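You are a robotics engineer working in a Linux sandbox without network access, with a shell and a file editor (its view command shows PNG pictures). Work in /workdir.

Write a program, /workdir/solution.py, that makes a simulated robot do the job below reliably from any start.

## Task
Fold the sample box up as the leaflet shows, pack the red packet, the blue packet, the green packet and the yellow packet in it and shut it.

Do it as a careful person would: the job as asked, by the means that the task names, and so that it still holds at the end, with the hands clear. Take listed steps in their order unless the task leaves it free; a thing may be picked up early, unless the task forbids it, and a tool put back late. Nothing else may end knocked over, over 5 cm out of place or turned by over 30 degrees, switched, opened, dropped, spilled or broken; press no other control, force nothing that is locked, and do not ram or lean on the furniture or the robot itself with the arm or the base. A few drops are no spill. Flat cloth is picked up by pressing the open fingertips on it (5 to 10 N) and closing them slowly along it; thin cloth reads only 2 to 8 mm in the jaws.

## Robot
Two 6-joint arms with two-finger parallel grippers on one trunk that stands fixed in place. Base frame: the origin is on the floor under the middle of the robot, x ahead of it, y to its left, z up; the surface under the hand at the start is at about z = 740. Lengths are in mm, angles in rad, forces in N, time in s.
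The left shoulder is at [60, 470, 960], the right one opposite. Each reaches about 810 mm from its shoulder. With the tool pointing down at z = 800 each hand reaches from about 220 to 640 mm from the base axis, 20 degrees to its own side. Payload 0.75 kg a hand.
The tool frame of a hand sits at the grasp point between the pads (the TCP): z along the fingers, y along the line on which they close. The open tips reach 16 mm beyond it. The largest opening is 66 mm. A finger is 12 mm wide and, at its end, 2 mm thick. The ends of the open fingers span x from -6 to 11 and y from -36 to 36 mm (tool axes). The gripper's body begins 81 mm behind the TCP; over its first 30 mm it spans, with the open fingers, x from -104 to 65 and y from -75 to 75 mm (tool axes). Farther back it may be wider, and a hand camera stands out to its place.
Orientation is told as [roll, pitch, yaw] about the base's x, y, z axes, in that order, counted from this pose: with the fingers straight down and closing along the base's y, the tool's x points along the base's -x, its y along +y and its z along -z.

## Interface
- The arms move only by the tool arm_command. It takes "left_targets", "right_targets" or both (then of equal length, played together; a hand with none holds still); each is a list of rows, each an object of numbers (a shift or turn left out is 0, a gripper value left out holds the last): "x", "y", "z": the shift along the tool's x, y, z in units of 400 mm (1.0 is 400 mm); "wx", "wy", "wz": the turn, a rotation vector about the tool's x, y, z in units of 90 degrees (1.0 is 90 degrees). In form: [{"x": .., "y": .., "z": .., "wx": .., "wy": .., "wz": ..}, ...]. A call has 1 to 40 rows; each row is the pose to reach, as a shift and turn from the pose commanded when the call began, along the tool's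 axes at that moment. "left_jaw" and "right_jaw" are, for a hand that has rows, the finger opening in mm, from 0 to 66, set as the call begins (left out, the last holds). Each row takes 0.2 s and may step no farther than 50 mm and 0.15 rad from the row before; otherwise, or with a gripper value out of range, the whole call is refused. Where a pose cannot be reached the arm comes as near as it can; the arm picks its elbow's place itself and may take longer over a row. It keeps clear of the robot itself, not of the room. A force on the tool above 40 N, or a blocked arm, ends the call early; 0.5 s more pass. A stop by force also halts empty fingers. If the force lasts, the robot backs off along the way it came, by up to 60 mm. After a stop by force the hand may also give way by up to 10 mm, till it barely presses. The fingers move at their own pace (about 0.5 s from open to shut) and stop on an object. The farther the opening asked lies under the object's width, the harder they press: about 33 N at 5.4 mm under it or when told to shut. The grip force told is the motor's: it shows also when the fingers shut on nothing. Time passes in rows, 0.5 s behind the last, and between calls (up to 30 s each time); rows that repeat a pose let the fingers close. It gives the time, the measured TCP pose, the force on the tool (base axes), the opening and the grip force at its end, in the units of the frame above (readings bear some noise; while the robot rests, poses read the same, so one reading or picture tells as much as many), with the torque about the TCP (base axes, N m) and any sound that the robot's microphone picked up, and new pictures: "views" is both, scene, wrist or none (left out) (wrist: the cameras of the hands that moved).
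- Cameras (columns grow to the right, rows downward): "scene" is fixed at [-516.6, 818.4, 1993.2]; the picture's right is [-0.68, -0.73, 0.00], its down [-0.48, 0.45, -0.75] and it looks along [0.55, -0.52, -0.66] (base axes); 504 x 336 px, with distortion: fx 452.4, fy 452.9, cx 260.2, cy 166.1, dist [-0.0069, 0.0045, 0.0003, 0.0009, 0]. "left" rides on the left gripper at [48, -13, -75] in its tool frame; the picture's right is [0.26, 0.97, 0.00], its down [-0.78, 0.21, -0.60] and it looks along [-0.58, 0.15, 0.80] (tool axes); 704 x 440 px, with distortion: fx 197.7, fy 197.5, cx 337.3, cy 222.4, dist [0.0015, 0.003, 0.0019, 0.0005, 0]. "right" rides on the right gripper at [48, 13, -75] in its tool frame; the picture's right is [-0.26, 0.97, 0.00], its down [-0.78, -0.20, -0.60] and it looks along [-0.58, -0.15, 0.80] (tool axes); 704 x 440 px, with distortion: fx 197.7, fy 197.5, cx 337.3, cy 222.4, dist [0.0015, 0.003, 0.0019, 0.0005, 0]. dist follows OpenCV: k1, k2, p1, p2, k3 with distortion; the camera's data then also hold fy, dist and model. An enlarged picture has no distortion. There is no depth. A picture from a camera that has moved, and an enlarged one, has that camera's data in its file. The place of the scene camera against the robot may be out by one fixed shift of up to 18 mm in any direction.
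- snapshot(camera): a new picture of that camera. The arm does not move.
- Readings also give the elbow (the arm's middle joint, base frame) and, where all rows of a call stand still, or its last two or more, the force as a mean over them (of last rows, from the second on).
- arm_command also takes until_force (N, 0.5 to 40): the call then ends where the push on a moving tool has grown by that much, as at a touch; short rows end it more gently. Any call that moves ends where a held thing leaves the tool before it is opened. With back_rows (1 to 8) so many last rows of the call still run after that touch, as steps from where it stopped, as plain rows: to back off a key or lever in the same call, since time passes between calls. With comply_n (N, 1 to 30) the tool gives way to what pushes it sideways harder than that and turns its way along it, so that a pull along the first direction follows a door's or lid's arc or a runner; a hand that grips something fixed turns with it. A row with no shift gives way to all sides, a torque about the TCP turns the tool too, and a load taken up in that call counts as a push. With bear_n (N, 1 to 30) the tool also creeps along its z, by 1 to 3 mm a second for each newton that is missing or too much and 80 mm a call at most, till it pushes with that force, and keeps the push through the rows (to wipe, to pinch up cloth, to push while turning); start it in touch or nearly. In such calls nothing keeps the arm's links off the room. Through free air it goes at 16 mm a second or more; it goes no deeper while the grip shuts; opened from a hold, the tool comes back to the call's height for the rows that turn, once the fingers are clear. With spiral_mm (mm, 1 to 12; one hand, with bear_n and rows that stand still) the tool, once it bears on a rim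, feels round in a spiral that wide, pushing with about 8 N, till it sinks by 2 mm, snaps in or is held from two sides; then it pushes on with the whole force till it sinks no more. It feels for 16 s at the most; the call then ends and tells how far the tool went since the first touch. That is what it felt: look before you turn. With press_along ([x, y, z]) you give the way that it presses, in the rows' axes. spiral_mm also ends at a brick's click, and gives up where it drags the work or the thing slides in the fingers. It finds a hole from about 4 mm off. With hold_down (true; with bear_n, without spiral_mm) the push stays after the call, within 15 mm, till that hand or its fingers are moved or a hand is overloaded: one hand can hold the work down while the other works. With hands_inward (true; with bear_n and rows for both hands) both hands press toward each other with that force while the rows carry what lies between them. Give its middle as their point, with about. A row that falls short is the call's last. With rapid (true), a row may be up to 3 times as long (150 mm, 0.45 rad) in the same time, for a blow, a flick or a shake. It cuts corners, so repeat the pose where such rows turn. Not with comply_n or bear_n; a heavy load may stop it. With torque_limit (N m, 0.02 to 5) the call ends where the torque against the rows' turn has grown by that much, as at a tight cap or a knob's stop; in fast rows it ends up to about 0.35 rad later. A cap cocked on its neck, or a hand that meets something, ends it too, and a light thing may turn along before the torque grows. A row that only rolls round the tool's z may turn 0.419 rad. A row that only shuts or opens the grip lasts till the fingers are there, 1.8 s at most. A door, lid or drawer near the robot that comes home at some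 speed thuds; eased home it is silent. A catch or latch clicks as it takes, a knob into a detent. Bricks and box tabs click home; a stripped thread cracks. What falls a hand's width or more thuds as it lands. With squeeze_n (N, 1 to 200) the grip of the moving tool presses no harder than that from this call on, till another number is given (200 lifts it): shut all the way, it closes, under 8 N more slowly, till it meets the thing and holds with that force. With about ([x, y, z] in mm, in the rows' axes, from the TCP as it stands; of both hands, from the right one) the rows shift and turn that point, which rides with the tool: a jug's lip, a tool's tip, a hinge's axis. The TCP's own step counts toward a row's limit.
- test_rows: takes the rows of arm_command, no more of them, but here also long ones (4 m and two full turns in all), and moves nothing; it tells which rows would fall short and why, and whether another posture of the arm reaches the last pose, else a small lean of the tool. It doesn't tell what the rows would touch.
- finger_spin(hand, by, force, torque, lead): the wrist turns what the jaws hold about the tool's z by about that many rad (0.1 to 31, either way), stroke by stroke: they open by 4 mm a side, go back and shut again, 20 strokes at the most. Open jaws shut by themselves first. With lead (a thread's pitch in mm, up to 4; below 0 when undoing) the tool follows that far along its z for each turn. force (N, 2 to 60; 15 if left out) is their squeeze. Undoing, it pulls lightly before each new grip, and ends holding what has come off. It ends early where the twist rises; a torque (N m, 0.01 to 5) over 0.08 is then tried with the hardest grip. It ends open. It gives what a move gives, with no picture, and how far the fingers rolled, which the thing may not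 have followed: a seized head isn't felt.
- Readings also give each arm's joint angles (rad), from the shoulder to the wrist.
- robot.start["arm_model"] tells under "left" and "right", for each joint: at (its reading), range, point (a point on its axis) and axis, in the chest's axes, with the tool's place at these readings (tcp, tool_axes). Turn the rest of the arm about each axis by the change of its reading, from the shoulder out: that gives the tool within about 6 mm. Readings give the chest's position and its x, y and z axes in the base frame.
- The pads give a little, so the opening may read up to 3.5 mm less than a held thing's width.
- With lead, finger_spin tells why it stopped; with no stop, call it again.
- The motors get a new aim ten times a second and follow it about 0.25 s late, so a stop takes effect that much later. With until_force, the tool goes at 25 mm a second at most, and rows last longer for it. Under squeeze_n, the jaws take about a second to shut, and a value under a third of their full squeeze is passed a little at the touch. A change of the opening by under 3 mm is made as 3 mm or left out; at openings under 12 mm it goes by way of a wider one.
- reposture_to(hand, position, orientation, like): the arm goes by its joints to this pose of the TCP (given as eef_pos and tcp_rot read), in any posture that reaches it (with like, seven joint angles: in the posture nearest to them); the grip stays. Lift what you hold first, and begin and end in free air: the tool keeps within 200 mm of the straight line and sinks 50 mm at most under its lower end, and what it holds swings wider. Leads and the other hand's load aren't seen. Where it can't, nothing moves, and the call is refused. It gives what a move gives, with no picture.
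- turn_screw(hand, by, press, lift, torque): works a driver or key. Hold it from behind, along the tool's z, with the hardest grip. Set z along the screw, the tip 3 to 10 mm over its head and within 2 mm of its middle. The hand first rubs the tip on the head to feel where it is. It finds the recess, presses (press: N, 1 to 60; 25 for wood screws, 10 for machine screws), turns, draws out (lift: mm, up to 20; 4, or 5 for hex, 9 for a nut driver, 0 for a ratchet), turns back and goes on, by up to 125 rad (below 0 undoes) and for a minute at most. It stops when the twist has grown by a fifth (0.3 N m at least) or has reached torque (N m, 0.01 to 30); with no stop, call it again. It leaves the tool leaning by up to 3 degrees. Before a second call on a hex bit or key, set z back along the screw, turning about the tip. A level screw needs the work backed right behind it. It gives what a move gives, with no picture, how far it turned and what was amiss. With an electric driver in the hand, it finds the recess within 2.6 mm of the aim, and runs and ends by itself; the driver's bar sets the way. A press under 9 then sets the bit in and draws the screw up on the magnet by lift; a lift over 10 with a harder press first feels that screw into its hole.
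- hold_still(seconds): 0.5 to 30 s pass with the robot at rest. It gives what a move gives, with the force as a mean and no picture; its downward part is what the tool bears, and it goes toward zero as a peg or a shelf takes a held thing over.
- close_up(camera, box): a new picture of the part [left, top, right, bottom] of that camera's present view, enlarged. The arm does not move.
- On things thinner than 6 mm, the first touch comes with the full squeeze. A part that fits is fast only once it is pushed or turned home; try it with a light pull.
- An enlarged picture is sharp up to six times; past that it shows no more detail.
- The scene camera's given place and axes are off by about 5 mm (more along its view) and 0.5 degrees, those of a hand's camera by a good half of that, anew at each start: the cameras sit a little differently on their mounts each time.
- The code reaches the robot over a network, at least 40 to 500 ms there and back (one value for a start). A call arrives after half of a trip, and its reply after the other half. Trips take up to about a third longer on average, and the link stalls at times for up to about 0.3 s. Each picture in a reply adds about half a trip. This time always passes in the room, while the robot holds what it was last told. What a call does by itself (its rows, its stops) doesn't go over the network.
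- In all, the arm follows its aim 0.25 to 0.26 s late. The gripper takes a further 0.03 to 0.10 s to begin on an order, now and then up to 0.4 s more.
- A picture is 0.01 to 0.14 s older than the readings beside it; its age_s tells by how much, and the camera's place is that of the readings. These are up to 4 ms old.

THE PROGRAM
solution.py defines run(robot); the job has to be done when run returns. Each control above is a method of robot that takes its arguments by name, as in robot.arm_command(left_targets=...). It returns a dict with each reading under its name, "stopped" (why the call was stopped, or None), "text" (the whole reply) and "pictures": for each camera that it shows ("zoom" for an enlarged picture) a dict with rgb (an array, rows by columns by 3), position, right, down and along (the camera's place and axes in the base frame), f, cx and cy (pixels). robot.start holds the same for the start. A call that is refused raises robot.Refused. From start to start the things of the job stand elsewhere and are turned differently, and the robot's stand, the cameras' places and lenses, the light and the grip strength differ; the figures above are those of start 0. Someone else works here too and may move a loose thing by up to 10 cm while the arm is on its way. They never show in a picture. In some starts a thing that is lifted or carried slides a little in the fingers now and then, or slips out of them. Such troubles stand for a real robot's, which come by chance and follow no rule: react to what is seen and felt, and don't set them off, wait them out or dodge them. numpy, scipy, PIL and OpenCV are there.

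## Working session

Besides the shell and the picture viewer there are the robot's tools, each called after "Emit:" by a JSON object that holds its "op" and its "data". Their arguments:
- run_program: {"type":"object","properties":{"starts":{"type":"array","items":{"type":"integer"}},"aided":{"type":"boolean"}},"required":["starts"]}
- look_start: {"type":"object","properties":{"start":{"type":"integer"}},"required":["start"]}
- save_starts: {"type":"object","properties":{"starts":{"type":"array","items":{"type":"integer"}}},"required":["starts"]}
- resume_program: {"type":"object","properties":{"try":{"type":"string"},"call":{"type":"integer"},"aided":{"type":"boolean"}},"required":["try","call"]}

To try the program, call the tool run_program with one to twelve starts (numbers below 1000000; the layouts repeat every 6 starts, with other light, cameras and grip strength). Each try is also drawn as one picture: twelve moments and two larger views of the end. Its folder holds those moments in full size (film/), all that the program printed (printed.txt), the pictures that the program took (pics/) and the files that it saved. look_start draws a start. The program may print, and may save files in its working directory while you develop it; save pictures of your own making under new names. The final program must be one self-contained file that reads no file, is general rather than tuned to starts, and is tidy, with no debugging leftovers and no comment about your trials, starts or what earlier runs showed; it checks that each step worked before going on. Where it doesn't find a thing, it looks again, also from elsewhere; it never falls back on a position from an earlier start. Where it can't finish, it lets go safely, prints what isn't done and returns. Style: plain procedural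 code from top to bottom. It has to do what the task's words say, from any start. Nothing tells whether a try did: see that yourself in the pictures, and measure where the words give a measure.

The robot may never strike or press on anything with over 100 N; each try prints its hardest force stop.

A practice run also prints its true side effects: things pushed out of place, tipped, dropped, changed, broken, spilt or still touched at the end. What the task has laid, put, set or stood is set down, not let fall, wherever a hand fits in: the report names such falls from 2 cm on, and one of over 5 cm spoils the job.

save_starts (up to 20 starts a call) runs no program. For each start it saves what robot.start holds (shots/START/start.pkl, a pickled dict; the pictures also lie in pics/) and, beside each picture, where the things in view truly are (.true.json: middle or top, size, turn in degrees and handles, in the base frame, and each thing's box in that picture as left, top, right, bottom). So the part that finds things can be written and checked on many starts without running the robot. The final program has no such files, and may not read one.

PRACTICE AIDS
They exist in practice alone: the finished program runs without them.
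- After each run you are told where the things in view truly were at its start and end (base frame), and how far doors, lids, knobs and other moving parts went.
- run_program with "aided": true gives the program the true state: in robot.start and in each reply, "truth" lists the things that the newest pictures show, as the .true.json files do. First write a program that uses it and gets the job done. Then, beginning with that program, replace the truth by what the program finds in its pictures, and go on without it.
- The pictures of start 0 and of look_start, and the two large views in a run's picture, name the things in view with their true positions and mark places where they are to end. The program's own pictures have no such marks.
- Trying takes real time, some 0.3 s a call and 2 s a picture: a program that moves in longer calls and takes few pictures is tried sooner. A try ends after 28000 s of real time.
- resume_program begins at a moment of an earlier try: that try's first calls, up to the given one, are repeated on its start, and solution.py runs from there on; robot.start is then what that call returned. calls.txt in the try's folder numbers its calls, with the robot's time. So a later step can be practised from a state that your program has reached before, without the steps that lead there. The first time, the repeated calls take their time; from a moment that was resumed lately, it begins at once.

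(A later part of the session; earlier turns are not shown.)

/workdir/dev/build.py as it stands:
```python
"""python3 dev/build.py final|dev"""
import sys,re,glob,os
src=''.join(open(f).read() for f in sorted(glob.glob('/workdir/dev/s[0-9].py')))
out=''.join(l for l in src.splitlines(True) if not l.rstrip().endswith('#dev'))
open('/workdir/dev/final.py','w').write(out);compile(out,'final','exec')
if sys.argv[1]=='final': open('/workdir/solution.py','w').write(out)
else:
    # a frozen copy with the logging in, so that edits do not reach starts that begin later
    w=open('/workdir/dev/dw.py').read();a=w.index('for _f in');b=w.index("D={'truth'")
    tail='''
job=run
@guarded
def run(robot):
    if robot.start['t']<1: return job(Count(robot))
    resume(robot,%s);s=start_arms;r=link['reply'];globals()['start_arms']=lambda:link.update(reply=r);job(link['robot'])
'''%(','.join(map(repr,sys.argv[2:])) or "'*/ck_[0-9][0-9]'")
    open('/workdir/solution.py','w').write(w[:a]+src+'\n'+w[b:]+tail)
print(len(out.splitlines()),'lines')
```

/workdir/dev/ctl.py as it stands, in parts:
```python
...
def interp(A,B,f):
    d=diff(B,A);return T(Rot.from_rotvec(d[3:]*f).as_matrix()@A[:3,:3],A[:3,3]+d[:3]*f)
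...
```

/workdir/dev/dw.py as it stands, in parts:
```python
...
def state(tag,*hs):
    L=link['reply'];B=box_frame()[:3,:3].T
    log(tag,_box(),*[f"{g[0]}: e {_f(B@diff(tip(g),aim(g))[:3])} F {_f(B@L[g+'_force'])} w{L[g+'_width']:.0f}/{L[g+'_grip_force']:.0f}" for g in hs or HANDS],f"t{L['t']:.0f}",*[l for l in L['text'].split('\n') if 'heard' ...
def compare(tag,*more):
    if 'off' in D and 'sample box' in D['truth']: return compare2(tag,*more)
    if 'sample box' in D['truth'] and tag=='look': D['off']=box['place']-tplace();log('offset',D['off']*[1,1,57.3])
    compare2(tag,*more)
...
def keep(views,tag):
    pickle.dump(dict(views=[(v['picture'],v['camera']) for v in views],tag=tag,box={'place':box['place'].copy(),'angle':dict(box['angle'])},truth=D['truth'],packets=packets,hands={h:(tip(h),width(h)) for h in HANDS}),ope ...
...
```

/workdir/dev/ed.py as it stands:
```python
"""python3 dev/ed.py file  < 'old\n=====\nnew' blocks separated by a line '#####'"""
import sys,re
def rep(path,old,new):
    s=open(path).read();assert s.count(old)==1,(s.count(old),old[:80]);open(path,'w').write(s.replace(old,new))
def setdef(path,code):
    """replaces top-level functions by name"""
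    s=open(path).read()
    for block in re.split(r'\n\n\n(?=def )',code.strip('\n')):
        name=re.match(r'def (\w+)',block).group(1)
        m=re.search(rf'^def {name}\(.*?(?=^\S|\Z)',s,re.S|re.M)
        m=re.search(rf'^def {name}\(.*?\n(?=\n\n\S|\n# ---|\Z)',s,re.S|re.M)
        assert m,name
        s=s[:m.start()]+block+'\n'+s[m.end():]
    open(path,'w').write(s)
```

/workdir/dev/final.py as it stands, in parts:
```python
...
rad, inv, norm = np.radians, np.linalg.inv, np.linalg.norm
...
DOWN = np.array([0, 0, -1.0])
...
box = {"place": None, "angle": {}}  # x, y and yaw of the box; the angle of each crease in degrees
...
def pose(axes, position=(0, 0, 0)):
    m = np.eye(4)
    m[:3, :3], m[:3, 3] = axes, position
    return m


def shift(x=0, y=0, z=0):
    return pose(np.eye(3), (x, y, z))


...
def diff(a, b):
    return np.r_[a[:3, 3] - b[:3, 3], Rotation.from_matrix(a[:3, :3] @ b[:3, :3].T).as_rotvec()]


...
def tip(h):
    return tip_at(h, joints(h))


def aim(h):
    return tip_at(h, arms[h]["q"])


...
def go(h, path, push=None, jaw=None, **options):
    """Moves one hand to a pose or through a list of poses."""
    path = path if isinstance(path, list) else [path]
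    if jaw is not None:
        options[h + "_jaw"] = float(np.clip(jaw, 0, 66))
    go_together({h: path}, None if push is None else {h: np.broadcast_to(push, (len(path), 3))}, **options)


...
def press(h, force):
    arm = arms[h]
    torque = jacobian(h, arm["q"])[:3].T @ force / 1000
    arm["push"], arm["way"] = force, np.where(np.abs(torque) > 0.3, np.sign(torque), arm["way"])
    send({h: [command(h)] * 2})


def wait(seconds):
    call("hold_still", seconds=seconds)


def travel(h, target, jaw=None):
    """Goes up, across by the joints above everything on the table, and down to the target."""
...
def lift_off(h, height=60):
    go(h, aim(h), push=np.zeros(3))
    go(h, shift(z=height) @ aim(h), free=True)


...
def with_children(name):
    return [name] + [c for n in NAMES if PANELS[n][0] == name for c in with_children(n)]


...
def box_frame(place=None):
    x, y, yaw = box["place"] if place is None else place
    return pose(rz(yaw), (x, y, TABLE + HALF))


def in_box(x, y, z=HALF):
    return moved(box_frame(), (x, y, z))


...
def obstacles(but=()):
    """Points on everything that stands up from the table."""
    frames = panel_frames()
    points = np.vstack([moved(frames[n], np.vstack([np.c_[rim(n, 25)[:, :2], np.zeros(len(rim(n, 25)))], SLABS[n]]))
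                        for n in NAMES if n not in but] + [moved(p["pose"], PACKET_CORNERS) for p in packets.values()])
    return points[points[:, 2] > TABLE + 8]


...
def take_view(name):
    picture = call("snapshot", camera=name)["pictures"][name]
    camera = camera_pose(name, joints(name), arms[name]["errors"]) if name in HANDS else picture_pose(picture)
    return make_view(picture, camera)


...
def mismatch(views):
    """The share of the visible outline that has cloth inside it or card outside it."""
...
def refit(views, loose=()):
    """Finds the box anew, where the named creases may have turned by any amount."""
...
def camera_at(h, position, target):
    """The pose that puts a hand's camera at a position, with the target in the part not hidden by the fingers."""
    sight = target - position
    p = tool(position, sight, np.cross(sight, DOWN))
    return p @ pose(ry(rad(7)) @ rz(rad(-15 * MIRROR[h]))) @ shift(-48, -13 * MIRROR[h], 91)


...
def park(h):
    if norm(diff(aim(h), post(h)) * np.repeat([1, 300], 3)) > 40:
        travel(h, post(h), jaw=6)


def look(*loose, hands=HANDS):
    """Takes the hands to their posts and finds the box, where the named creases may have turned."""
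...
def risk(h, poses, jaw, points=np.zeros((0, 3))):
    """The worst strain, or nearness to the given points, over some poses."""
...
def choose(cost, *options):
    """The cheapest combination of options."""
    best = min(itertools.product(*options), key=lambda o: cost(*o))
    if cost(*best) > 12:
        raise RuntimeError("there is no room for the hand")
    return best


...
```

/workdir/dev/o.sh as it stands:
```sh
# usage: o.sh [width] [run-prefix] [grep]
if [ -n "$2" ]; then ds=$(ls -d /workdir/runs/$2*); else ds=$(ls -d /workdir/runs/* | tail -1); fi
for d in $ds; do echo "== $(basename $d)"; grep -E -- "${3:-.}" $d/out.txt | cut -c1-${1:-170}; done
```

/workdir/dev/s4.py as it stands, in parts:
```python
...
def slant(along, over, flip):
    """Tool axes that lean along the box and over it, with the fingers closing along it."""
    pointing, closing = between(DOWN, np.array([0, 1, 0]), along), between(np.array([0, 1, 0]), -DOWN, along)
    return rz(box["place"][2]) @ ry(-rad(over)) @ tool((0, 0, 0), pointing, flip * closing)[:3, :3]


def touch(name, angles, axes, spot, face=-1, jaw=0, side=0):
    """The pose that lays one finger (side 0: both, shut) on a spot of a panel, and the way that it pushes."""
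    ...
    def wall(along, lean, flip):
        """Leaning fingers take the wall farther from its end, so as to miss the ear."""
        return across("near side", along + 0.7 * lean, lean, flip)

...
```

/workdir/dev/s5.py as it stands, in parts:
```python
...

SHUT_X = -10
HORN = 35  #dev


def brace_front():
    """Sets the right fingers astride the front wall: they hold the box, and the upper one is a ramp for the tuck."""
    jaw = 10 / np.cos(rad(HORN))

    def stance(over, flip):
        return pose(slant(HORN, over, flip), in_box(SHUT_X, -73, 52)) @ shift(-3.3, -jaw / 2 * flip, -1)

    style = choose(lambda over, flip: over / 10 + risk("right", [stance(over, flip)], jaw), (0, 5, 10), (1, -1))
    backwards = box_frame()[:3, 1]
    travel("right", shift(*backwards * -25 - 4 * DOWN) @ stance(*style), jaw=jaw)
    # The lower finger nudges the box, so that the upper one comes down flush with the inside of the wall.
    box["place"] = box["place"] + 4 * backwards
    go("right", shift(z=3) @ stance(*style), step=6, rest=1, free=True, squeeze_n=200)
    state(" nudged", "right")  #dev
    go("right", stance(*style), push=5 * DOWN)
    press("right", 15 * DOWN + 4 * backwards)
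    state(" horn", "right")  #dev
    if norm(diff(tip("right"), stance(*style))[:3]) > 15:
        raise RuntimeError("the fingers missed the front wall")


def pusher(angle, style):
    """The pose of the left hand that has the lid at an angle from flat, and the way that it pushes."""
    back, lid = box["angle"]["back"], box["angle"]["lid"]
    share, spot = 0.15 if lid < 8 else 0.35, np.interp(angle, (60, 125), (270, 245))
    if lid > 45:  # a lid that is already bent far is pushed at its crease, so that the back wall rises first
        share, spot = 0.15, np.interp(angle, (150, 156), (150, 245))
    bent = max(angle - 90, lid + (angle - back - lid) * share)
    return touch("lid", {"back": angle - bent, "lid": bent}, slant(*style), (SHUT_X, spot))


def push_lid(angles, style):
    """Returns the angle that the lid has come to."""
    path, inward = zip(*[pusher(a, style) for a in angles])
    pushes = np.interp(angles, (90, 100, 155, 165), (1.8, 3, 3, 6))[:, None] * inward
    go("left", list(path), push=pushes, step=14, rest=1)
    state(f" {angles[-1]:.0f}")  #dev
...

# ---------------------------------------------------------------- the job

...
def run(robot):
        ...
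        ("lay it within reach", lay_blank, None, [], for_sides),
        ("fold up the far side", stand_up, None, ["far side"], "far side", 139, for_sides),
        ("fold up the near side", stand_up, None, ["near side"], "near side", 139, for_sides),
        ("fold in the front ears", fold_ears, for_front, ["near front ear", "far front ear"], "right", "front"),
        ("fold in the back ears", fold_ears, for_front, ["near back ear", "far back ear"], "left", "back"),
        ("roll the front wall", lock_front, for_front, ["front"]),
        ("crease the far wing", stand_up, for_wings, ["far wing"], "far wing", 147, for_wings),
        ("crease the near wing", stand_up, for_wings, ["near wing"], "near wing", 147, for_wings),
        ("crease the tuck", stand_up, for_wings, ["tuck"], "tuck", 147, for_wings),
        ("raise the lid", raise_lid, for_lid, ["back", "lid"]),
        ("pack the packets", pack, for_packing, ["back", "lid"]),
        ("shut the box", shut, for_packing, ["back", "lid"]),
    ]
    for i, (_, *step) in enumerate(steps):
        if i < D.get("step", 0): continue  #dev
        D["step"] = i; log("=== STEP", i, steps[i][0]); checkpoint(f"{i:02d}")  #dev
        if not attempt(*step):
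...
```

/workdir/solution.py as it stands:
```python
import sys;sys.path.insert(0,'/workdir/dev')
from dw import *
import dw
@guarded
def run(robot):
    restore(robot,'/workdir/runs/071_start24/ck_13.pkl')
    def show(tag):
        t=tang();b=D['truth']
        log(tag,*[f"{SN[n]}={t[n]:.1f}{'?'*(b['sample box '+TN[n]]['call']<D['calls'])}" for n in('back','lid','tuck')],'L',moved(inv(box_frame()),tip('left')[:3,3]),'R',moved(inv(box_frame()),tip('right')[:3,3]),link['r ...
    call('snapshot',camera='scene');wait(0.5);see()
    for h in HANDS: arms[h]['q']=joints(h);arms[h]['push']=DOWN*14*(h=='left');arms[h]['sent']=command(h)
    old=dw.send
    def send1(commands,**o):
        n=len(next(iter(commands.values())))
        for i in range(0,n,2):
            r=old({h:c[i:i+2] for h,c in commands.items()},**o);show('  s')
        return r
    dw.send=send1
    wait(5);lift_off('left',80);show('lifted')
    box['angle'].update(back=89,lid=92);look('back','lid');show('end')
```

```bash
cd /workdir; cat > /tmp/e.py <<'E'
import sys;sys.path.insert(0,'/workdir/dev')
from ed import *
s=open('dev/s5.py').read()
a=s.index('SHUT_X = -10');b=s.index('# ---------------------------------------------------------------- the job')
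s=s[:a]+'''SHUT_X = -10


def lid_angle():
    """How far the lid has come over: 0 when it lies flat, 180 when it is shut."""
    return box["angle"]["back"] + box["angle"]["lid"]


def brace_front():
    """Sets the right fingers astride the front wall: they hold the box, and the upper one is a ramp for the tuck."""
    def stance(over, flip, jaw=12):
        return pose(slant(30, over, flip), in_box(SHUT_X, -83.5, 46)) @ shift(-3.3, flip * jaw / 2, -1)

    style = choose(lambda over, flip: over / 10 + risk("right", [stance(over, flip, 24)], 24), (0, 5, 10), (1, -1))
    backwards = box_frame()[:3, 1]
    travel("right", shift(*backwards * -25) @ stance(*style, 24), jaw=24)
    # The lower finger nudges the box, so that the upper one comes down flush with the inside of the wall.
    box["place"] = box["place"] + 4 * backwards
    go("right", stance(*style, 24), step=6, rest=1, free=True, squeeze_n=200)
    state(" nudged", "right")  #dev
    go("right", stance(*style), jaw=12, rest=2)
    state(" astride", "right")  #dev
    go("right", stance(*style), push=5 * DOWN)
    press("right", 14 * DOWN + 3 * backwards)
    state(" horn", "right")  #dev
    slip = diff(tip("right"), stance(*style))[:3]
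    if norm(slip) > 18:
        raise RuntimeError("the fingers missed the front wall")
    box["place"] = box["place"] + slip * (0.7, 0.7, 0)


def pusher(angle, style):
    """The pose of the left hand that has the lid at an angle, and the way that it pushes."""
    lid = box["angle"]["lid"]
    share, spot = 0.15 if lid < 8 else 0.35, np.interp(angle, (60, 125), (270, 245))
    if lid > 45:  # a lid that is already bent far is pushed at its crease, so that the back wall rises first
        share, spot = 0.15, np.interp(angle, (148, 154), (150, 245))
    bent = max(angle - 90, lid + (angle - lid_angle()) * share)
    return touch("lid", {"back": angle - bent, "lid": bent}, slant(*style), (SHUT_X, spot))


def push_lid(angles, style):
    """Returns the angle that the lid has come to."""
    path, inward = zip(*[pusher(a, style) for a in angles])
    pushes = np.interp(angles, (90, 100, 155, 165), (1.8, 3, 3, 6))[:, None] * inward
    go("left", list(path), push=pushes, step=14, rest=1)
    state(f" {angles[-1]:.0f}")  #dev
    return angles[-1] - diff(aim("left"), tip("left"))[:3] @ inward[-1] / 2


def tuck_in(style):
    """Eases the tuck down the ramp of the right finger, backing off a little where it sticks."""
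    for patience in (6, 9):
        for end in (149, 155, 160, *range(164, 181, 2)):
            reached = push_lid([end - 2, end], style)
            if reached > 169:
                return
            if reached < end - patience:
                break
        push_lid(np.linspace(end, min(reached, 154) - 6, 4), style)
    raise RuntimeError("the lid met an obstacle")


def press_home(style):
    """Presses the lid down until its flaps stand on the floor, and lets go."""
    home = pusher(180, style)[0]
    for force in (4, 8, 11, 14, 17):
        go("left", home, push=force * DOWN, step=6, rest=2)
        state(f" home {force}", "left")  #dev
        if tip("left")[2, 3] < home[2, 3] - 6:
            break
    wait(12)
    # Only friction holds the lid, so the finger eases off towards the front and keeps the tuck against the wall.
    forwards = -box_frame()[:3, 1]
    for ahead, up, part in ((6, 0, 0.6), (10, 0, 0.3), (14, 0, 0), (22, 12, 0)):
        go("left", shift(*ahead * forwards - up * DOWN) @ home, push=part * force * DOWN, step=1.5)
        state(f" ease {ahead}", "left")  #dev
    lift_off("left", 70)


def shut():
    """Pushes the lid over with a finger of the left hand, so that the wings and the tuck slide into the box."""
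    tucked, around = lid_angle() > 164, obstacles(with_children("back"))
    if not tucked:
        brace_front()
        if lid_angle() > 110:
            look("back", "lid", hands=["left"])
    start = lid_angle() - 8
    style = choose(lambda *s: (abs(s[0] + 45) + s[1]) / 20 + risk(
        "left", [pusher(a, s)[0] for a in np.linspace(start, 180, 6)], 0, around), (-35, -45, -52), (0, 10, 20), (1, -1))
    first = pusher(start, style)[0]
    travel("left", shift(*box_frame()[:3, 1] * 30) @ first, jaw=0)
    go("left", first, free=True)
    if not tucked:
        push_lid(np.linspace(start, max(start, 143), 16), style)
        tuck_in(style)
        go("right", aim("right"), push=np.zeros(3))
        go("right", aim("right") @ shift(z=-40), step=10, free=True)
        state(" horn out")  #dev
    press_home(style)
    box["angle"].update(back=89, lid=92)
    views = look("back", "lid")
    if lid_angle() > 160:  # a small gap shows only from low down
        travel("left", camera_at("left", in_box(0, 250, 180), in_box(0, -20, 50)))
        views.append(take_view("left"))
        keep(views, ("back", "lid"))  #dev
        refit(views, ("back", "lid"))
        compare("low", mismatch(views))  #dev
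        park("left")
    if lid_angle() < 174:
        raise RuntimeError("the lid did not stay shut")


'''+s[b:]
s=s.replace('"tuck", 147,','"tuck", 143,')
open('dev/s5.py','w').write(s)
E
python3 /tmp/e.py; python3 dev/build.py dev '071*/ck_[0-9][0-9]' '070*/ck_[0-9][0-9]'
```

```text
1692 lines
```

Emit:
{"op": "resume_program", "data": {"try": "071_start24", "call": 481, "aided": true}}

```text
start 24: the program ran to its end; ended at 1379 s after 37 calls; force stops 0; side effects: none; picture: runs/079_start24/film.png
truly, at the start (base frame, mm): sample box middle [478.0, 32.0, 741.0], turned -2.0 degrees; red packet middle [391.0, -224.0, 753.0], turned 9.0 degrees; sample box inside top [478.0, 34.0, 743.0], turned -2.0 degrees; blue packet middle [383.0, -301.0, 753.0], turned -2.0 degrees; green packet middle [496.0, -220.0, 753.0], turned 4.0 degrees; yellow packet middle [574.0, -291.0, 753.0], turned -6.0 degrees; sample box left side middle [351.0, 37.0, 741.0], turned to 0.0 degrees (shut 90.0, open 0.0); sample box left back ear middle [356.0, 143.0, 741.0], turned to 0.0 degrees (shut 90.0, open 0.0); sample box left front ear middle [347.0, -70.0, 741.0], turned to -0.0 degrees (shut 90.0, open 0.0); sample box inner wall middle [471.0, -131.0, 741.0], turned to -0.0 degrees (shut 90.0, open 0.0); sample box back wall middle [482.0, 139.0, 741.0], turned to -0.0 degrees (shut 90.0, open 0.0); sample box wall top middle [472.0, -103.0, 741.0], turned to -0.0 degrees (shut 90.0, open 0.0); sample box front wall middle [474.0, -75.0, 741.0], turned to -0.0 degrees (shut 90.0, open 0.0); sample box left lid wing middle [370.0, 248.0, 741.0], turned to 0.0 degrees (shut 90.0, open 0.0); sample box lid middle [486.0, 240.0, 741.0], turned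 to 0.0 degrees (shut 90.0, open 0.0); sample box right side middle [604.0, 27.0, 741.0], turned to 0.0 degrees (shut 90.0, open 0.0)
truly, at the end (base frame, mm): sample box wall top middle [442.0, -98.0, 792.0], turned to 80.5 degrees (shut 90.0, open 0.0); sample box lid flap middle [439.0, -90.0, 771.0], turned to 87.2 degrees (shut 90.0, open 0.0); sample box front wall middle [443.0, -101.0, 767.0], turned to 89.5 degrees (shut 90.0, open 0.0); sample box inner wall middle [440.0, -95.0, 768.0], turned to 98.6 degrees (shut 90.0, open 0.0); sample box lid middle [417.0, -16.0, 792.0], turned to 92.4 degrees (shut 90.0, open 0.0); sample box left side middle [322.0, -52.0, 767.0], turned to 89.6 degrees (shut 90.0, open 0.0); sample box right side middle [516.0, 6.0, 767.0], turned to 89.6 degrees (shut 90.0, open 0.0); sample box back wall middle [395.0, 56.0, 767.0], turned to 87.4 degrees (shut 90.0, open 0.0)
truly, parts that move: sample box left side turns from 90 (shut) to 0 (open) degrees: 0 at the start, 0 to 89.6 on the way, 89.6 at the end; sample box left back ear turns from 90 (shut) to 0 (open) degrees: 0 at the start, 0 to 90 on the way, 89.4 at the end; sample box left front ear turns from 90 (shut) to 0 (open) degrees: -0 at the start, -0 to -0 on the way, -0 at the end; sample box inner wall turns from 90 (shut) to 0 (open) degrees: -0 at the start, -0 to 99.5 on the way, 98.6 at the end; sample box back wall turns from 90 (shut) to 0 (open) degrees: -0 at the start, -0 to 90.5 on the way, 87.4 at the end; sample box wall top turns from 90 (shut) to 0 (open) degrees: -0 at the start, -0 to 80.5 on the way, 80.5 at the end; sample box front wall turns from 90 (shut) to 0 (open) degrees: -0 at the start, -0 to 89.6 on the way, 89.5 at the end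; sample box left lid wing turns from 90 (shut) to 0 (open) degrees: 0 at the start, 0 to 87.9 on the way, 87.9 at the end
The box is folded, packed and shut.
```

```bash
cd /workdir; sh dev/o.sh 150 079 | sed 's/ w0\/[0-9]*//; s/ t[0-9]*$//' | head -50
```

```text
== 079_start24
resume /workdir/runs/071_start24/ck_13.pkl -0.7
=== STEP 13 shut the box
checkpoint 13 call 481
  choose brace_front (0, 1) 0.0
 nudged  box 416,-16,16 r: e 1,-2,-1 F -5,-3,1 w24/0
 astride back=30 box 414,-9,16 r: e -1,2,-1 F 2,2,1 w12/1
 horn top=80 inner=99 box 414,-11,16 r: e -6,4,-8 F 2,-0,9 w14/4
  choose shut (-35, 0, 1) 1.1
 143 back=90 lid=50 box 414,-11,16 l: e -6,0,4 F -1,6,2 r: e -7,4,-9 F 3,-2,8 w14/4
 149 nbe=90 lid=56 fw=87 box 414,-11,16 l: e -6,-1,3 F -2,6,3 r: e -7,4,-9 F 2,-1,9 w14/4
 155 lid=61 tuck=92 box 414,-11,16 l: e -6,-0,5 F -3,7,3 r: e -7,4,-9 F 2,-1,10 w14/4
 160 lid=67 tuck=98 box 414,-11,16 l: e -6,0,3 F -2,5,4 r: e -7,4,-9 F 3,-1,9 w14/4
 164 lid=72 tuck=101 nw=87 box 414,-11,16 l: e -6,1,2 F -2,6,3 r: e -7,4,-9 F 3,-1,9 w14/4
 166 lid=75 tuck=102 box 414,-11,16 l: e -6,2,-0 F -2,4,4 r: e -7,4,-10 F 2,-1,9 w14/4
 168 lid=77 tuck=103 fw=87 box 414,-11,16 l: e -6,2,-1 F -1,3,3 r: e -7,4,-10 F 3,-0,10 w14/4
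 170 back=90 lid=80 box 414,-11,16 l: e -6,3,-2 F -1,5,3 r: e -7,4,-10 F 2,-0,9 w14/4
STOP stopped in row 4 (right hand): the held thing left the tool; the commanded pose is now the measured one []
 horn out nbe=89 back=87 lid=82 tuck=92 box 419,-24,17 l: e -5,-1,-1 F -2,6,2 r: e 1,1,3 F 1,0,-3 w11/0
 home 4 nbe=90 back=89 lid=88 tuck=92 box 419,-24,17 l: e -4,-3,5 F -2,6,3
 home 8 lid=90 tuck=89 box 419,-24,17 l: e -4,-3,-0 F -1,3,3
 home 11 lid=93 tuck=87 box 419,-23,17 l: e -5,-2,-4 F -1,2,3
 home 14 lid=94 tuck=86 nw=88 box 419,-23,17 l: e -5,-1,-7 F -0,2,5
 ease 6 back=90 lid=93 tuck=88 box 419,-23,17 l: e -4,3,-7 F -2,5,2
 ease 10 back=87 box 419,-23,17 l: e -1,-0,1 F -3,6,2
 ease 14 fs=90 box 419,-23,17 l: e 3,-3,9 F -2,5,2
 ease 22  box 419,-23,17 l: e 3,-3,8 F -1,7,0
look err -1.0,0.9,0.2 nbe-9 lid-3 | 0.06 |  box 419,-23,17 c515 t1365 r120 cpu1
low err -1.3,1.1,0.2 nbe-9 fbe-8 | 0.04 | fbe=89 box 419,-23,17 c517 t1372 r125 cpu2
DONE
```

```bash
cd /workdir && ls && wc -l dev/s*.py solution.py && cat dev/build.py
```

```text
dev
pics
runs
shots
solution.py
start0
   360 dev/s1.py
   474 dev/s2.py
   282 dev/s3.py
   280 dev/s4.py
   353 dev/s5.py
  1826 solution.py
  3575 total
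"""python3 dev/build.py final|dev"""
import sys,re,glob,os
src=''.join(open(f).read() for f in sorted(glob.glob('/workdir/dev/s[0-9].py')))
out=''.join(l for l in src.splitlines(True) if not l.rstrip().endswith('#dev'))
open('/workdir/dev/final.py','w').write(out);compile(out,'final','exec')
if sys.argv[1]=='final': open('/workdir/solution.py','w').write(out)
else:
    # a frozen copy with the logging in, so that edits do not reach starts that begin later
    w=open('/workdir/dev/dw.py').read();a=w.index('for _f in');b=w.index("D={'truth'")
    tail='''
job=run
@guarded
def run(robot):
    if robot.start['t']<1: return job(Count(robot))
    resume(robot,%s);s=start_arms;r=link['reply'];globals()['start_arms']=lambda:link.update(reply=r);job(link['robot'])
'''%(','.join(map(repr,sys.argv[2:])) or "'*/ck_[0-9][0-9]'")
    open('/workdir/solution.py','w').write(w[:a]+src+'\n'+w[b:]+tail)
print(len(out.splitlines()),'lines')
```

```bash
cd /workdir && cat dev/s1.py
```

```text
"""Folds the sample box, packs the four packets in it and shuts it.

Lengths are in mm. A pose is a 4x4 matrix; a hand's pose is that of the point between its fingertips.
The box frame sits in the middle of the floor panel, with y towards the lid and x across.
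"""
import itertools

import cv2
import numpy as np
from scipy.spatial.transform import Rotation

rad, inv, norm = np.radians, np.linalg.inv, np.linalg.norm
HANDS = ("left", "right")
COLOURS = ("red", "blue", "green", "yellow")
TABLE = 740.0
DOWN = np.array([0, 0, -1.0])

link = {"clicks": 0}                # the robot, its last reply and the clicks that it has heard
arms = {h: {} for h in HANDS}       # calibration and present command of each arm
box = {"place": None, "angle": {}}  # x, y and yaw of the box; the angle of each crease in degrees
packets = {}                        # pose of each packet, and how well it matched its picture


# ---------------------------------------------------------------- geometry

def rx(a):
    c, s = np.cos(a), np.sin(a)
    return np.array([[1, 0, 0], [0, c, -s], [0, s, c]])


def ry(a):
    c, s = np.cos(a), np.sin(a)
    return np.array([[c, 0, s], [0, 1, 0], [-s, 0, c]])


def rz(a):
    c, s = np.cos(a), np.sin(a)
    return np.array([[c, -s, 0], [s, c, 0], [0, 0, 1]])


def pose(axes, position=(0, 0, 0)):
    m = np.eye(4)
    m[:3, :3], m[:3, 3] = axes, position
    return m


def shift(x=0, y=0, z=0):
    return pose(np.eye(3), (x, y, z))


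def moved(m, points):
    return np.asarray(points, float) @ m[:3, :3].T + m[:3, 3]


def twist(v, about=np.zeros(3)):
    """The motion that turns by the rotation vector v[3:] about a point and shifts by v[:3]."""
    r = Rotation.from_rotvec(v[3:6]).as_matrix()
    return pose(r, v[:3] + about - r @ about)


def turn(axis, degrees, about):
    return twist(np.r_[0, 0, 0, axis * rad(degrees)], about)


def diff(a, b):
    return np.r_[a[:3, 3] - b[:3, 3], Rotation.from_matrix(a[:3, :3] @ b[:3, :3].T).as_rotvec()]


def blend(a, b, part):
    return twist(diff(b, a) * part, a[:3, 3]) @ a


def tool(position, pointing, closing):
    z = np.array(pointing, float) / norm(pointing)
    y = np.array(closing, float) - z * np.dot(closing, z)
    y /= norm(y)
    return pose(np.column_stack([np.cross(y, z), y, z]), position)


def between(a, b, degrees):
    return a * np.cos(rad(degrees)) + b * np.sin(rad(degrees))


# ---------------------------------------------------------------- the arms

SHOULDER = {"left": np.array([60, 470, 960.0]), "right": np.array([60, -470, 960.0])}
MIRROR = {"left": -1, "right": 1}
UPPER_ARM, FOREARM, WRIST_TO_TCP, TCP_TO_TIP = np.array([59.6, 0, 300.0]), 300.0, 199.75, 16.0
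LOWEST = np.array([-3.054, -1.815, 0.035, -3.054, -1.8326, -3.054])
HIGHEST = np.array([3.054, 1.2217, 3.107, 3.054, 2.199, 3.054])
STIFFNESS = np.array([55, 280, 240, 80, 120, 30.0])  # N m per rad
UPRIGHT = np.diag([-1.0, 1, -1])
BENCH = np.array([430, 0, TABLE])
# Expected size of the errors in six joint readings, the camera's mount and the arm's mount.
CALIBRATION_SPREAD = np.r_[.025, .012, .012, .06, .04, .06, 2.5, 2.5, 2.5, .004, .004, .004,
                           15, 15, 4, .006, .006, .04]


def linkage(h, q):
    """The TCP pose, the joint axes and a point on each axis."""
    s = MIRROR[h]
    r1 = rz(s * q[0])
    r2 = r1 @ ry(q[1])
    r3 = r2 @ ry(q[2])
    r4 = r3 @ rz(s * q[3])
    r5 = r4 @ ry(q[4])
    elbow = SHOULDER[h] + r2 @ UPPER_ARM
    wrist = elbow + r3[:, 2] * FOREARM
    axes = np.array([s * r1[:, 2], r1[:, 1], r2[:, 1], s * r3[:, 2], r4[:, 1], s * r5[:, 2]])
    points = np.array([SHOULDER[h], SHOULDER[h], elbow, wrist, wrist, wrist])
    return pose(r5 @ rz(s * q[5]), wrist + r5[:, 2] * WRIST_TO_TCP), axes, points


def forward(h, q):
    return linkage(h, q)[0]


def jacobian(h, q):
    tcp, axes, points = linkage(h, q)
    return np.vstack([np.cross(axes, tcp[:3, 3] - points).T, axes.T])


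def inverse(h, tcp):
    s, upper = MIRROR[h], norm(UPPER_ARM)
    x, y, z = tcp[:3, 3] - WRIST_TO_TCP * tcp[:3, 2] - SHOULDER[h]
    c = (x * x + y * y + z * z - upper ** 2 - FOREARM ** 2) / (2 * upper * FOREARM)
    if c > 1:
        return None
    waist, bend, crank = np.arctan2(y, x), np.arccos(c), np.arctan2(UPPER_ARM[0], UPPER_ARM[2])
    lift = np.arctan2(np.hypot(x, y), z) - np.arctan2(FOREARM * np.sin(bend), upper + FOREARM * c)
    w = (rz(waist) @ ry(lift + bend)).T @ tcp[:3, :3]
    return np.array([s * waist, lift - crank, bend + crank, s * np.arctan2(w[1, 2], w[0, 2]),
                     np.arccos(np.clip(w[2, 2], -1, 1)), s * np.arctan2(w[2, 1], -w[2, 0])])


def gravity(h, q):
    """The torque of the arm's own weight at each joint."""
    tcp, axes, points = linkage(h, q)
    masses = ((0.6 * points[2] + 0.4 * points[1], 0.8, 2), (0.5 * (points[2] + points[3]), 0.75, 3),
              (points[3] + tcp[:3, 2] * 90, 0.8, 6))
    return sum((np.cross(centre - points, DOWN * 9.81e-3 * kg) * axes).sum(1) * (np.arange(6) < carriers)
               for centre, kg, carriers in masses)


def call(name, **arguments):
    reply = getattr(link["robot"], name)(**arguments)
    if "left_eef_pos" in reply:
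        link["reply"] = reply
        link["clicks"] += sum(line.count("click") for line in reply["text"].split("\n") if line.startswith("heard"))
    return reply


def width(h):
    return link["reply"][h + "_width"]


def reading(h):
    reply = link["reply"]
    return pose(Rotation.from_euler("xyz", reply[h + "_tcp_rot"]).as_matrix() @ UPRIGHT, reply[h + "_eef_pos"])


def joints(h):
    """The joint readings, refined by the finer reading of the TCP."""
    q = np.array(link["reply"][h + "_joint angles"])[[0, 1, 3, 4, 5, 6]]
    weight = np.repeat([1 / 0.1, 1 / 0.0004], 3)
    j = jacobian(h, q) * weight[:, None]
    return q + np.linalg.solve(j.T @ j + np.eye(6) / 0.0007 ** 2, j.T @ (diff(reading(h), forward(h, q)) * weight))


def true_tcp(h, q, errors):
    return twist(errors[12:], BENCH) @ forward(h, q + errors[:6])


def camera_pose(h, q, errors):
    return true_tcp(h, q, errors) @ arms[h]["mount"] @ twist(errors[6:12])


def tip_at(h, q):
    return true_tcp(h, q, arms[h]["errors"]) @ shift(z=TCP_TO_TIP)


def tip(h):
    return tip_at(h, joints(h))


def aim(h):
    return tip_at(h, arms[h]["q"])


def joints_for(h, target):
    """The joint readings at which the fingertips truly stand at the target."""
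    arm = arms[h]
    q = inverse(h, arm["unmount"] @ target @ shift(z=-TCP_TO_TIP))
    return None if q is None else q - arm["errors"][:6]


def start_arms():
    for h, arm in arms.items():
        q = joints(h)
        # lag: friction band and sag of each joint, and the offset of the robot's own command frame
        lag = np.r_[3.5, 13, 8, 2, 2, 4.5, 0, 2.8, 3, 14, 5, 0, np.zeros(6)] / 1000
        spread = np.r_[1, 2, 2, 1, 1, 1.5, .01, .5, 1, 5, 5, .01, 3000, 3000, 4000, 4, 4, 4] / 1000
        arm.update(q=q, errors=np.zeros(18), unmount=np.eye(4), sightings=[], way=np.zeros(6), bias=np.zeros(6),
                   push=np.zeros(3), lag=lag, lag_cov=np.diag(spread ** 2),
                   mount=inv(reading(h)) @ picture_pose(link["reply"]["pictures"][h]),
                   sent=pose(UPRIGHT, forward(h, q - lag[6:12] * gravity(h, q))[:3, 3]))


def command(h):
    """The pose to command so that the soft joints reach their aim and exert the wanted push."""
    arm = arms[h]
    q, lag = arm["q"], arm["lag"]
    tcp, axes, points = linkage(h, q)
    torque = np.cross(axes, moved(tcp, (0, 0, TCP_TO_TIP)) - points) @ arm["push"] / 1000
    lead = lag[:6] * arm["way"] - lag[6:12] * gravity(h, q) + arm["bias"] + torque / STIFFNESS
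    return inv(twist(lag[12:], BENCH)) @ forward(h, q + lead)


def learn_lag(h):
    """Kalman update of the lag model from where a free move came to rest."""
    arm, q = arms[h], joints(h)
    use = np.abs(arm["way"]) > 0.99
    if q[2] < 0.5 or abs(q[4]) < 0.25 or not use.any():
        return
    lever = np.eye(6)
    lever[:3, 3:] = np.cross(np.eye(3), forward(h, q)[:3, 3] - BENCH).T
    model = np.hstack([np.diag(arm["way"]), -np.diag(gravity(h, q)), -np.linalg.solve(jacobian(h, q), lever)])[use]
    miss = (arm["q"] - q + arm["bias"])[use]
    noise = np.diag((np.array([2, 3, 5, 4, 4, 4])[use] / 1000) ** 2)
    cov = arm["lag_cov"]
    if miss @ np.linalg.solve(model @ cov @ model.T + noise, miss) > 25:
        cov[12:, 12:] += np.diag([15, 15, 15, .02, .02, .02]) ** 2
    gain = cov @ model.T @ inv(model @ cov @ model.T + noise)
    arm["lag"] = arm["lag"] + gain @ miss
    arm["lag_cov"] = cov - gain @ model @ cov


def row(origin, target):
    step = diff(inv(origin) @ target, np.eye(4)) / np.repeat([400, np.pi / 2], 3)
    return dict(zip(("x", "y", "z", "wx", "wy", "wz"), step.tolist()))


def resume_after_stop(moving, stopped):
    """A stop or a row that fell short makes the measured pose the commanded one."""
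    for h in HANDS if stopped else moving:
        arm, q = arms[h], joints(h)
        if h in moving:
            arm["q"] = q
        if stopped and arm["push"][2] > -6:
            sag = arm["lag"][6:12] * gravity(h, q)
            q = q - np.sign(sag) * np.maximum(np.abs(sag) - arm["lag"][:6], 0)
        arm["sent"] = inv(twist(arm["lag"][12:], BENCH)) @ forward(h, q)
        arm["lag_cov"][12:, 12:] += np.diag([6, 6, 6, .01, .01, .01]) ** 2
    holders = {h: [command(h)] * 2 for h in HANDS if h not in moving}
    if stopped and holders:
        send(holders)


def send(commands, **options):
    """Plays a list of commanded poses for each hand; returns why the move ended early, if it did."""
    rows = {h: [arms[h]["sent"]] for h in commands}
    for step in zip(*commands.values()):
        ends = {h: (rows[h][-1], target) for h, target in zip(commands, step)}
        parts = 1 + max(int(max(norm(d[:3]) / 46, norm(d[3:]) / 0.14)) for d in (diff(*e) for e in ends.values()))
        for h in commands:
            rows[h] += [blend(*ends[h], (i + 1) / parts) for i in range(parts)]
    for first in range(1, len(rows[next(iter(rows))]), 40):
        batch = {h: rows[h][first:first + 40] for h in rows}
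        targets = {h + "_targets": [row(arms[h]["sent"], p) for p in batch[h]] for h in batch}
        reply = call("arm_command", **targets, **options)
        for h in batch:
            arms[h]["sent"] = batch[h][-1]
        if reply["stopped"] or "short" in reply["text"]:
            log("STOP", reply["stopped"], [t for t in reply["text"].split("\n") if "short" in t])  #dev
            resume_after_stop(commands, reply["stopped"])
            return reply["stopped"] or "the arm fell short"
    return None


def go_together(paths, pushes=None, step=28, rate=0.1, rest=0, free=False, **options):
    """Moves the hands through equally long lists of poses, each with the given pushes."""
    pushes = pushes or {}
    commands = {h: [] for h in paths}
    for i in range(len(next(iter(paths.values())))):
        origin = {h: (aim(h), arms[h]["push"]) for h in paths}
        gaps = [diff(paths[h][i], origin[h][0]) for h in paths]
        parts = max(1, *[int(np.ceil(max(norm(d[:3]) / step, norm(d[3:]) / rate) - 1e-6)) for d in gaps])
        for h, part in itertools.product(paths, np.arange(1, parts + 1) / parts):
            arm, (start, push) = arms[h], origin[h]
            q = joints_for(h, blend(start, paths[h][i], part))
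            if q is None or (q < LOWEST).any() or (q > HIGHEST).any():
                for g in paths:
                    arms[g]["q"] = joints(g)
                raise RuntimeError(f"the {h} hand cannot reach there")
            change = q - arm["q"]
            arm["way"] = np.clip(arm["way"] + change / 0.002, -1, 1)
            arm["bias"] = arm["bias"] * np.exp(-np.abs(change).max() / 0.3)
            arm["q"] = q
            if h in pushes:
                arm["push"] = push + (pushes[h][i] - push) * part
            commands[h].append(command(h))
    early = send({h: c + c[-1:] * rest for h, c in commands.items()}, **options)
    if early and "held thing" in early:  # a flap that leaves the fingers does not end the move
        h = next(iter(paths))
        here = np.argmin([norm(diff(p, aim(h)) * np.repeat([1, 100], 3)) for p in paths[h]])
        on = min(here + 1, len(paths[h]) - 1)
        go_together({g: p[on:] for g, p in paths.items()}, {g: p[on:] for g, p in pushes.items()}, step, rate, rest)
    elif early:
        raise RuntimeError(early)
    elif free:
        for h in paths:
            learn_lag(h)


def go(h, path, push=None, jaw=None, **options):
    """Moves one hand to a pose or through a list of poses."""
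    path = path if isinstance(path, list) else [path]
    if jaw is not None:
        options[h + "_jaw"] = float(np.clip(jaw, 0, 66))
    go_together({h: path}, None if push is None else {h: np.broadcast_to(push, (len(path), 3))}, **options)


def set_jaw(h, opening, **options):
    send({h: [arms[h]["sent"]]}, **{h + "_jaw": float(np.clip(opening, 0, 66))}, **options)


def press(h, force):
    arm = arms[h]
    torque = jacobian(h, arm["q"])[:3].T @ force / 1000
    arm["push"], arm["way"] = force, np.where(np.abs(torque) > 0.3, np.sign(torque), arm["way"])
    send({h: [command(h)] * 2})


def wait(seconds):
    call("hold_still", seconds=seconds)


def travel(h, target, jaw=None):
    """Goes up, across by the joints above everything on the table, and down to the target."""
    height = max(TABLE + 110, obstacles()[:, 2].max(initial=0) + 45)

    def above(p):
        for part in np.linspace(1, 0, 6):
            raised = shift(z=part * max(0, height - p[2, 3])) @ p
            q = joints_for(h, raised)
            if q is not None and q[4] > 0.1 and q[2] > 0.4:
                break
        if q is None:
            raise RuntimeError(f"the {h} hand cannot reach there")
        return raised, q

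    (start, a), (_, b) = above(aim(h)), above(target)
    across = [tip_at(h, q) for q in np.linspace(a, b, int(np.abs(b - a).max() / 0.07) + 2)[1:]]
    go(h, [start] + across + [target], push=np.zeros(3), jaw=jaw, step=36, rate=0.12, free=True)


def lift_off(h, height=60):
    go(h, aim(h), push=np.zeros(3))
    go(h, shift(z=height) @ aim(h), free=True)
```

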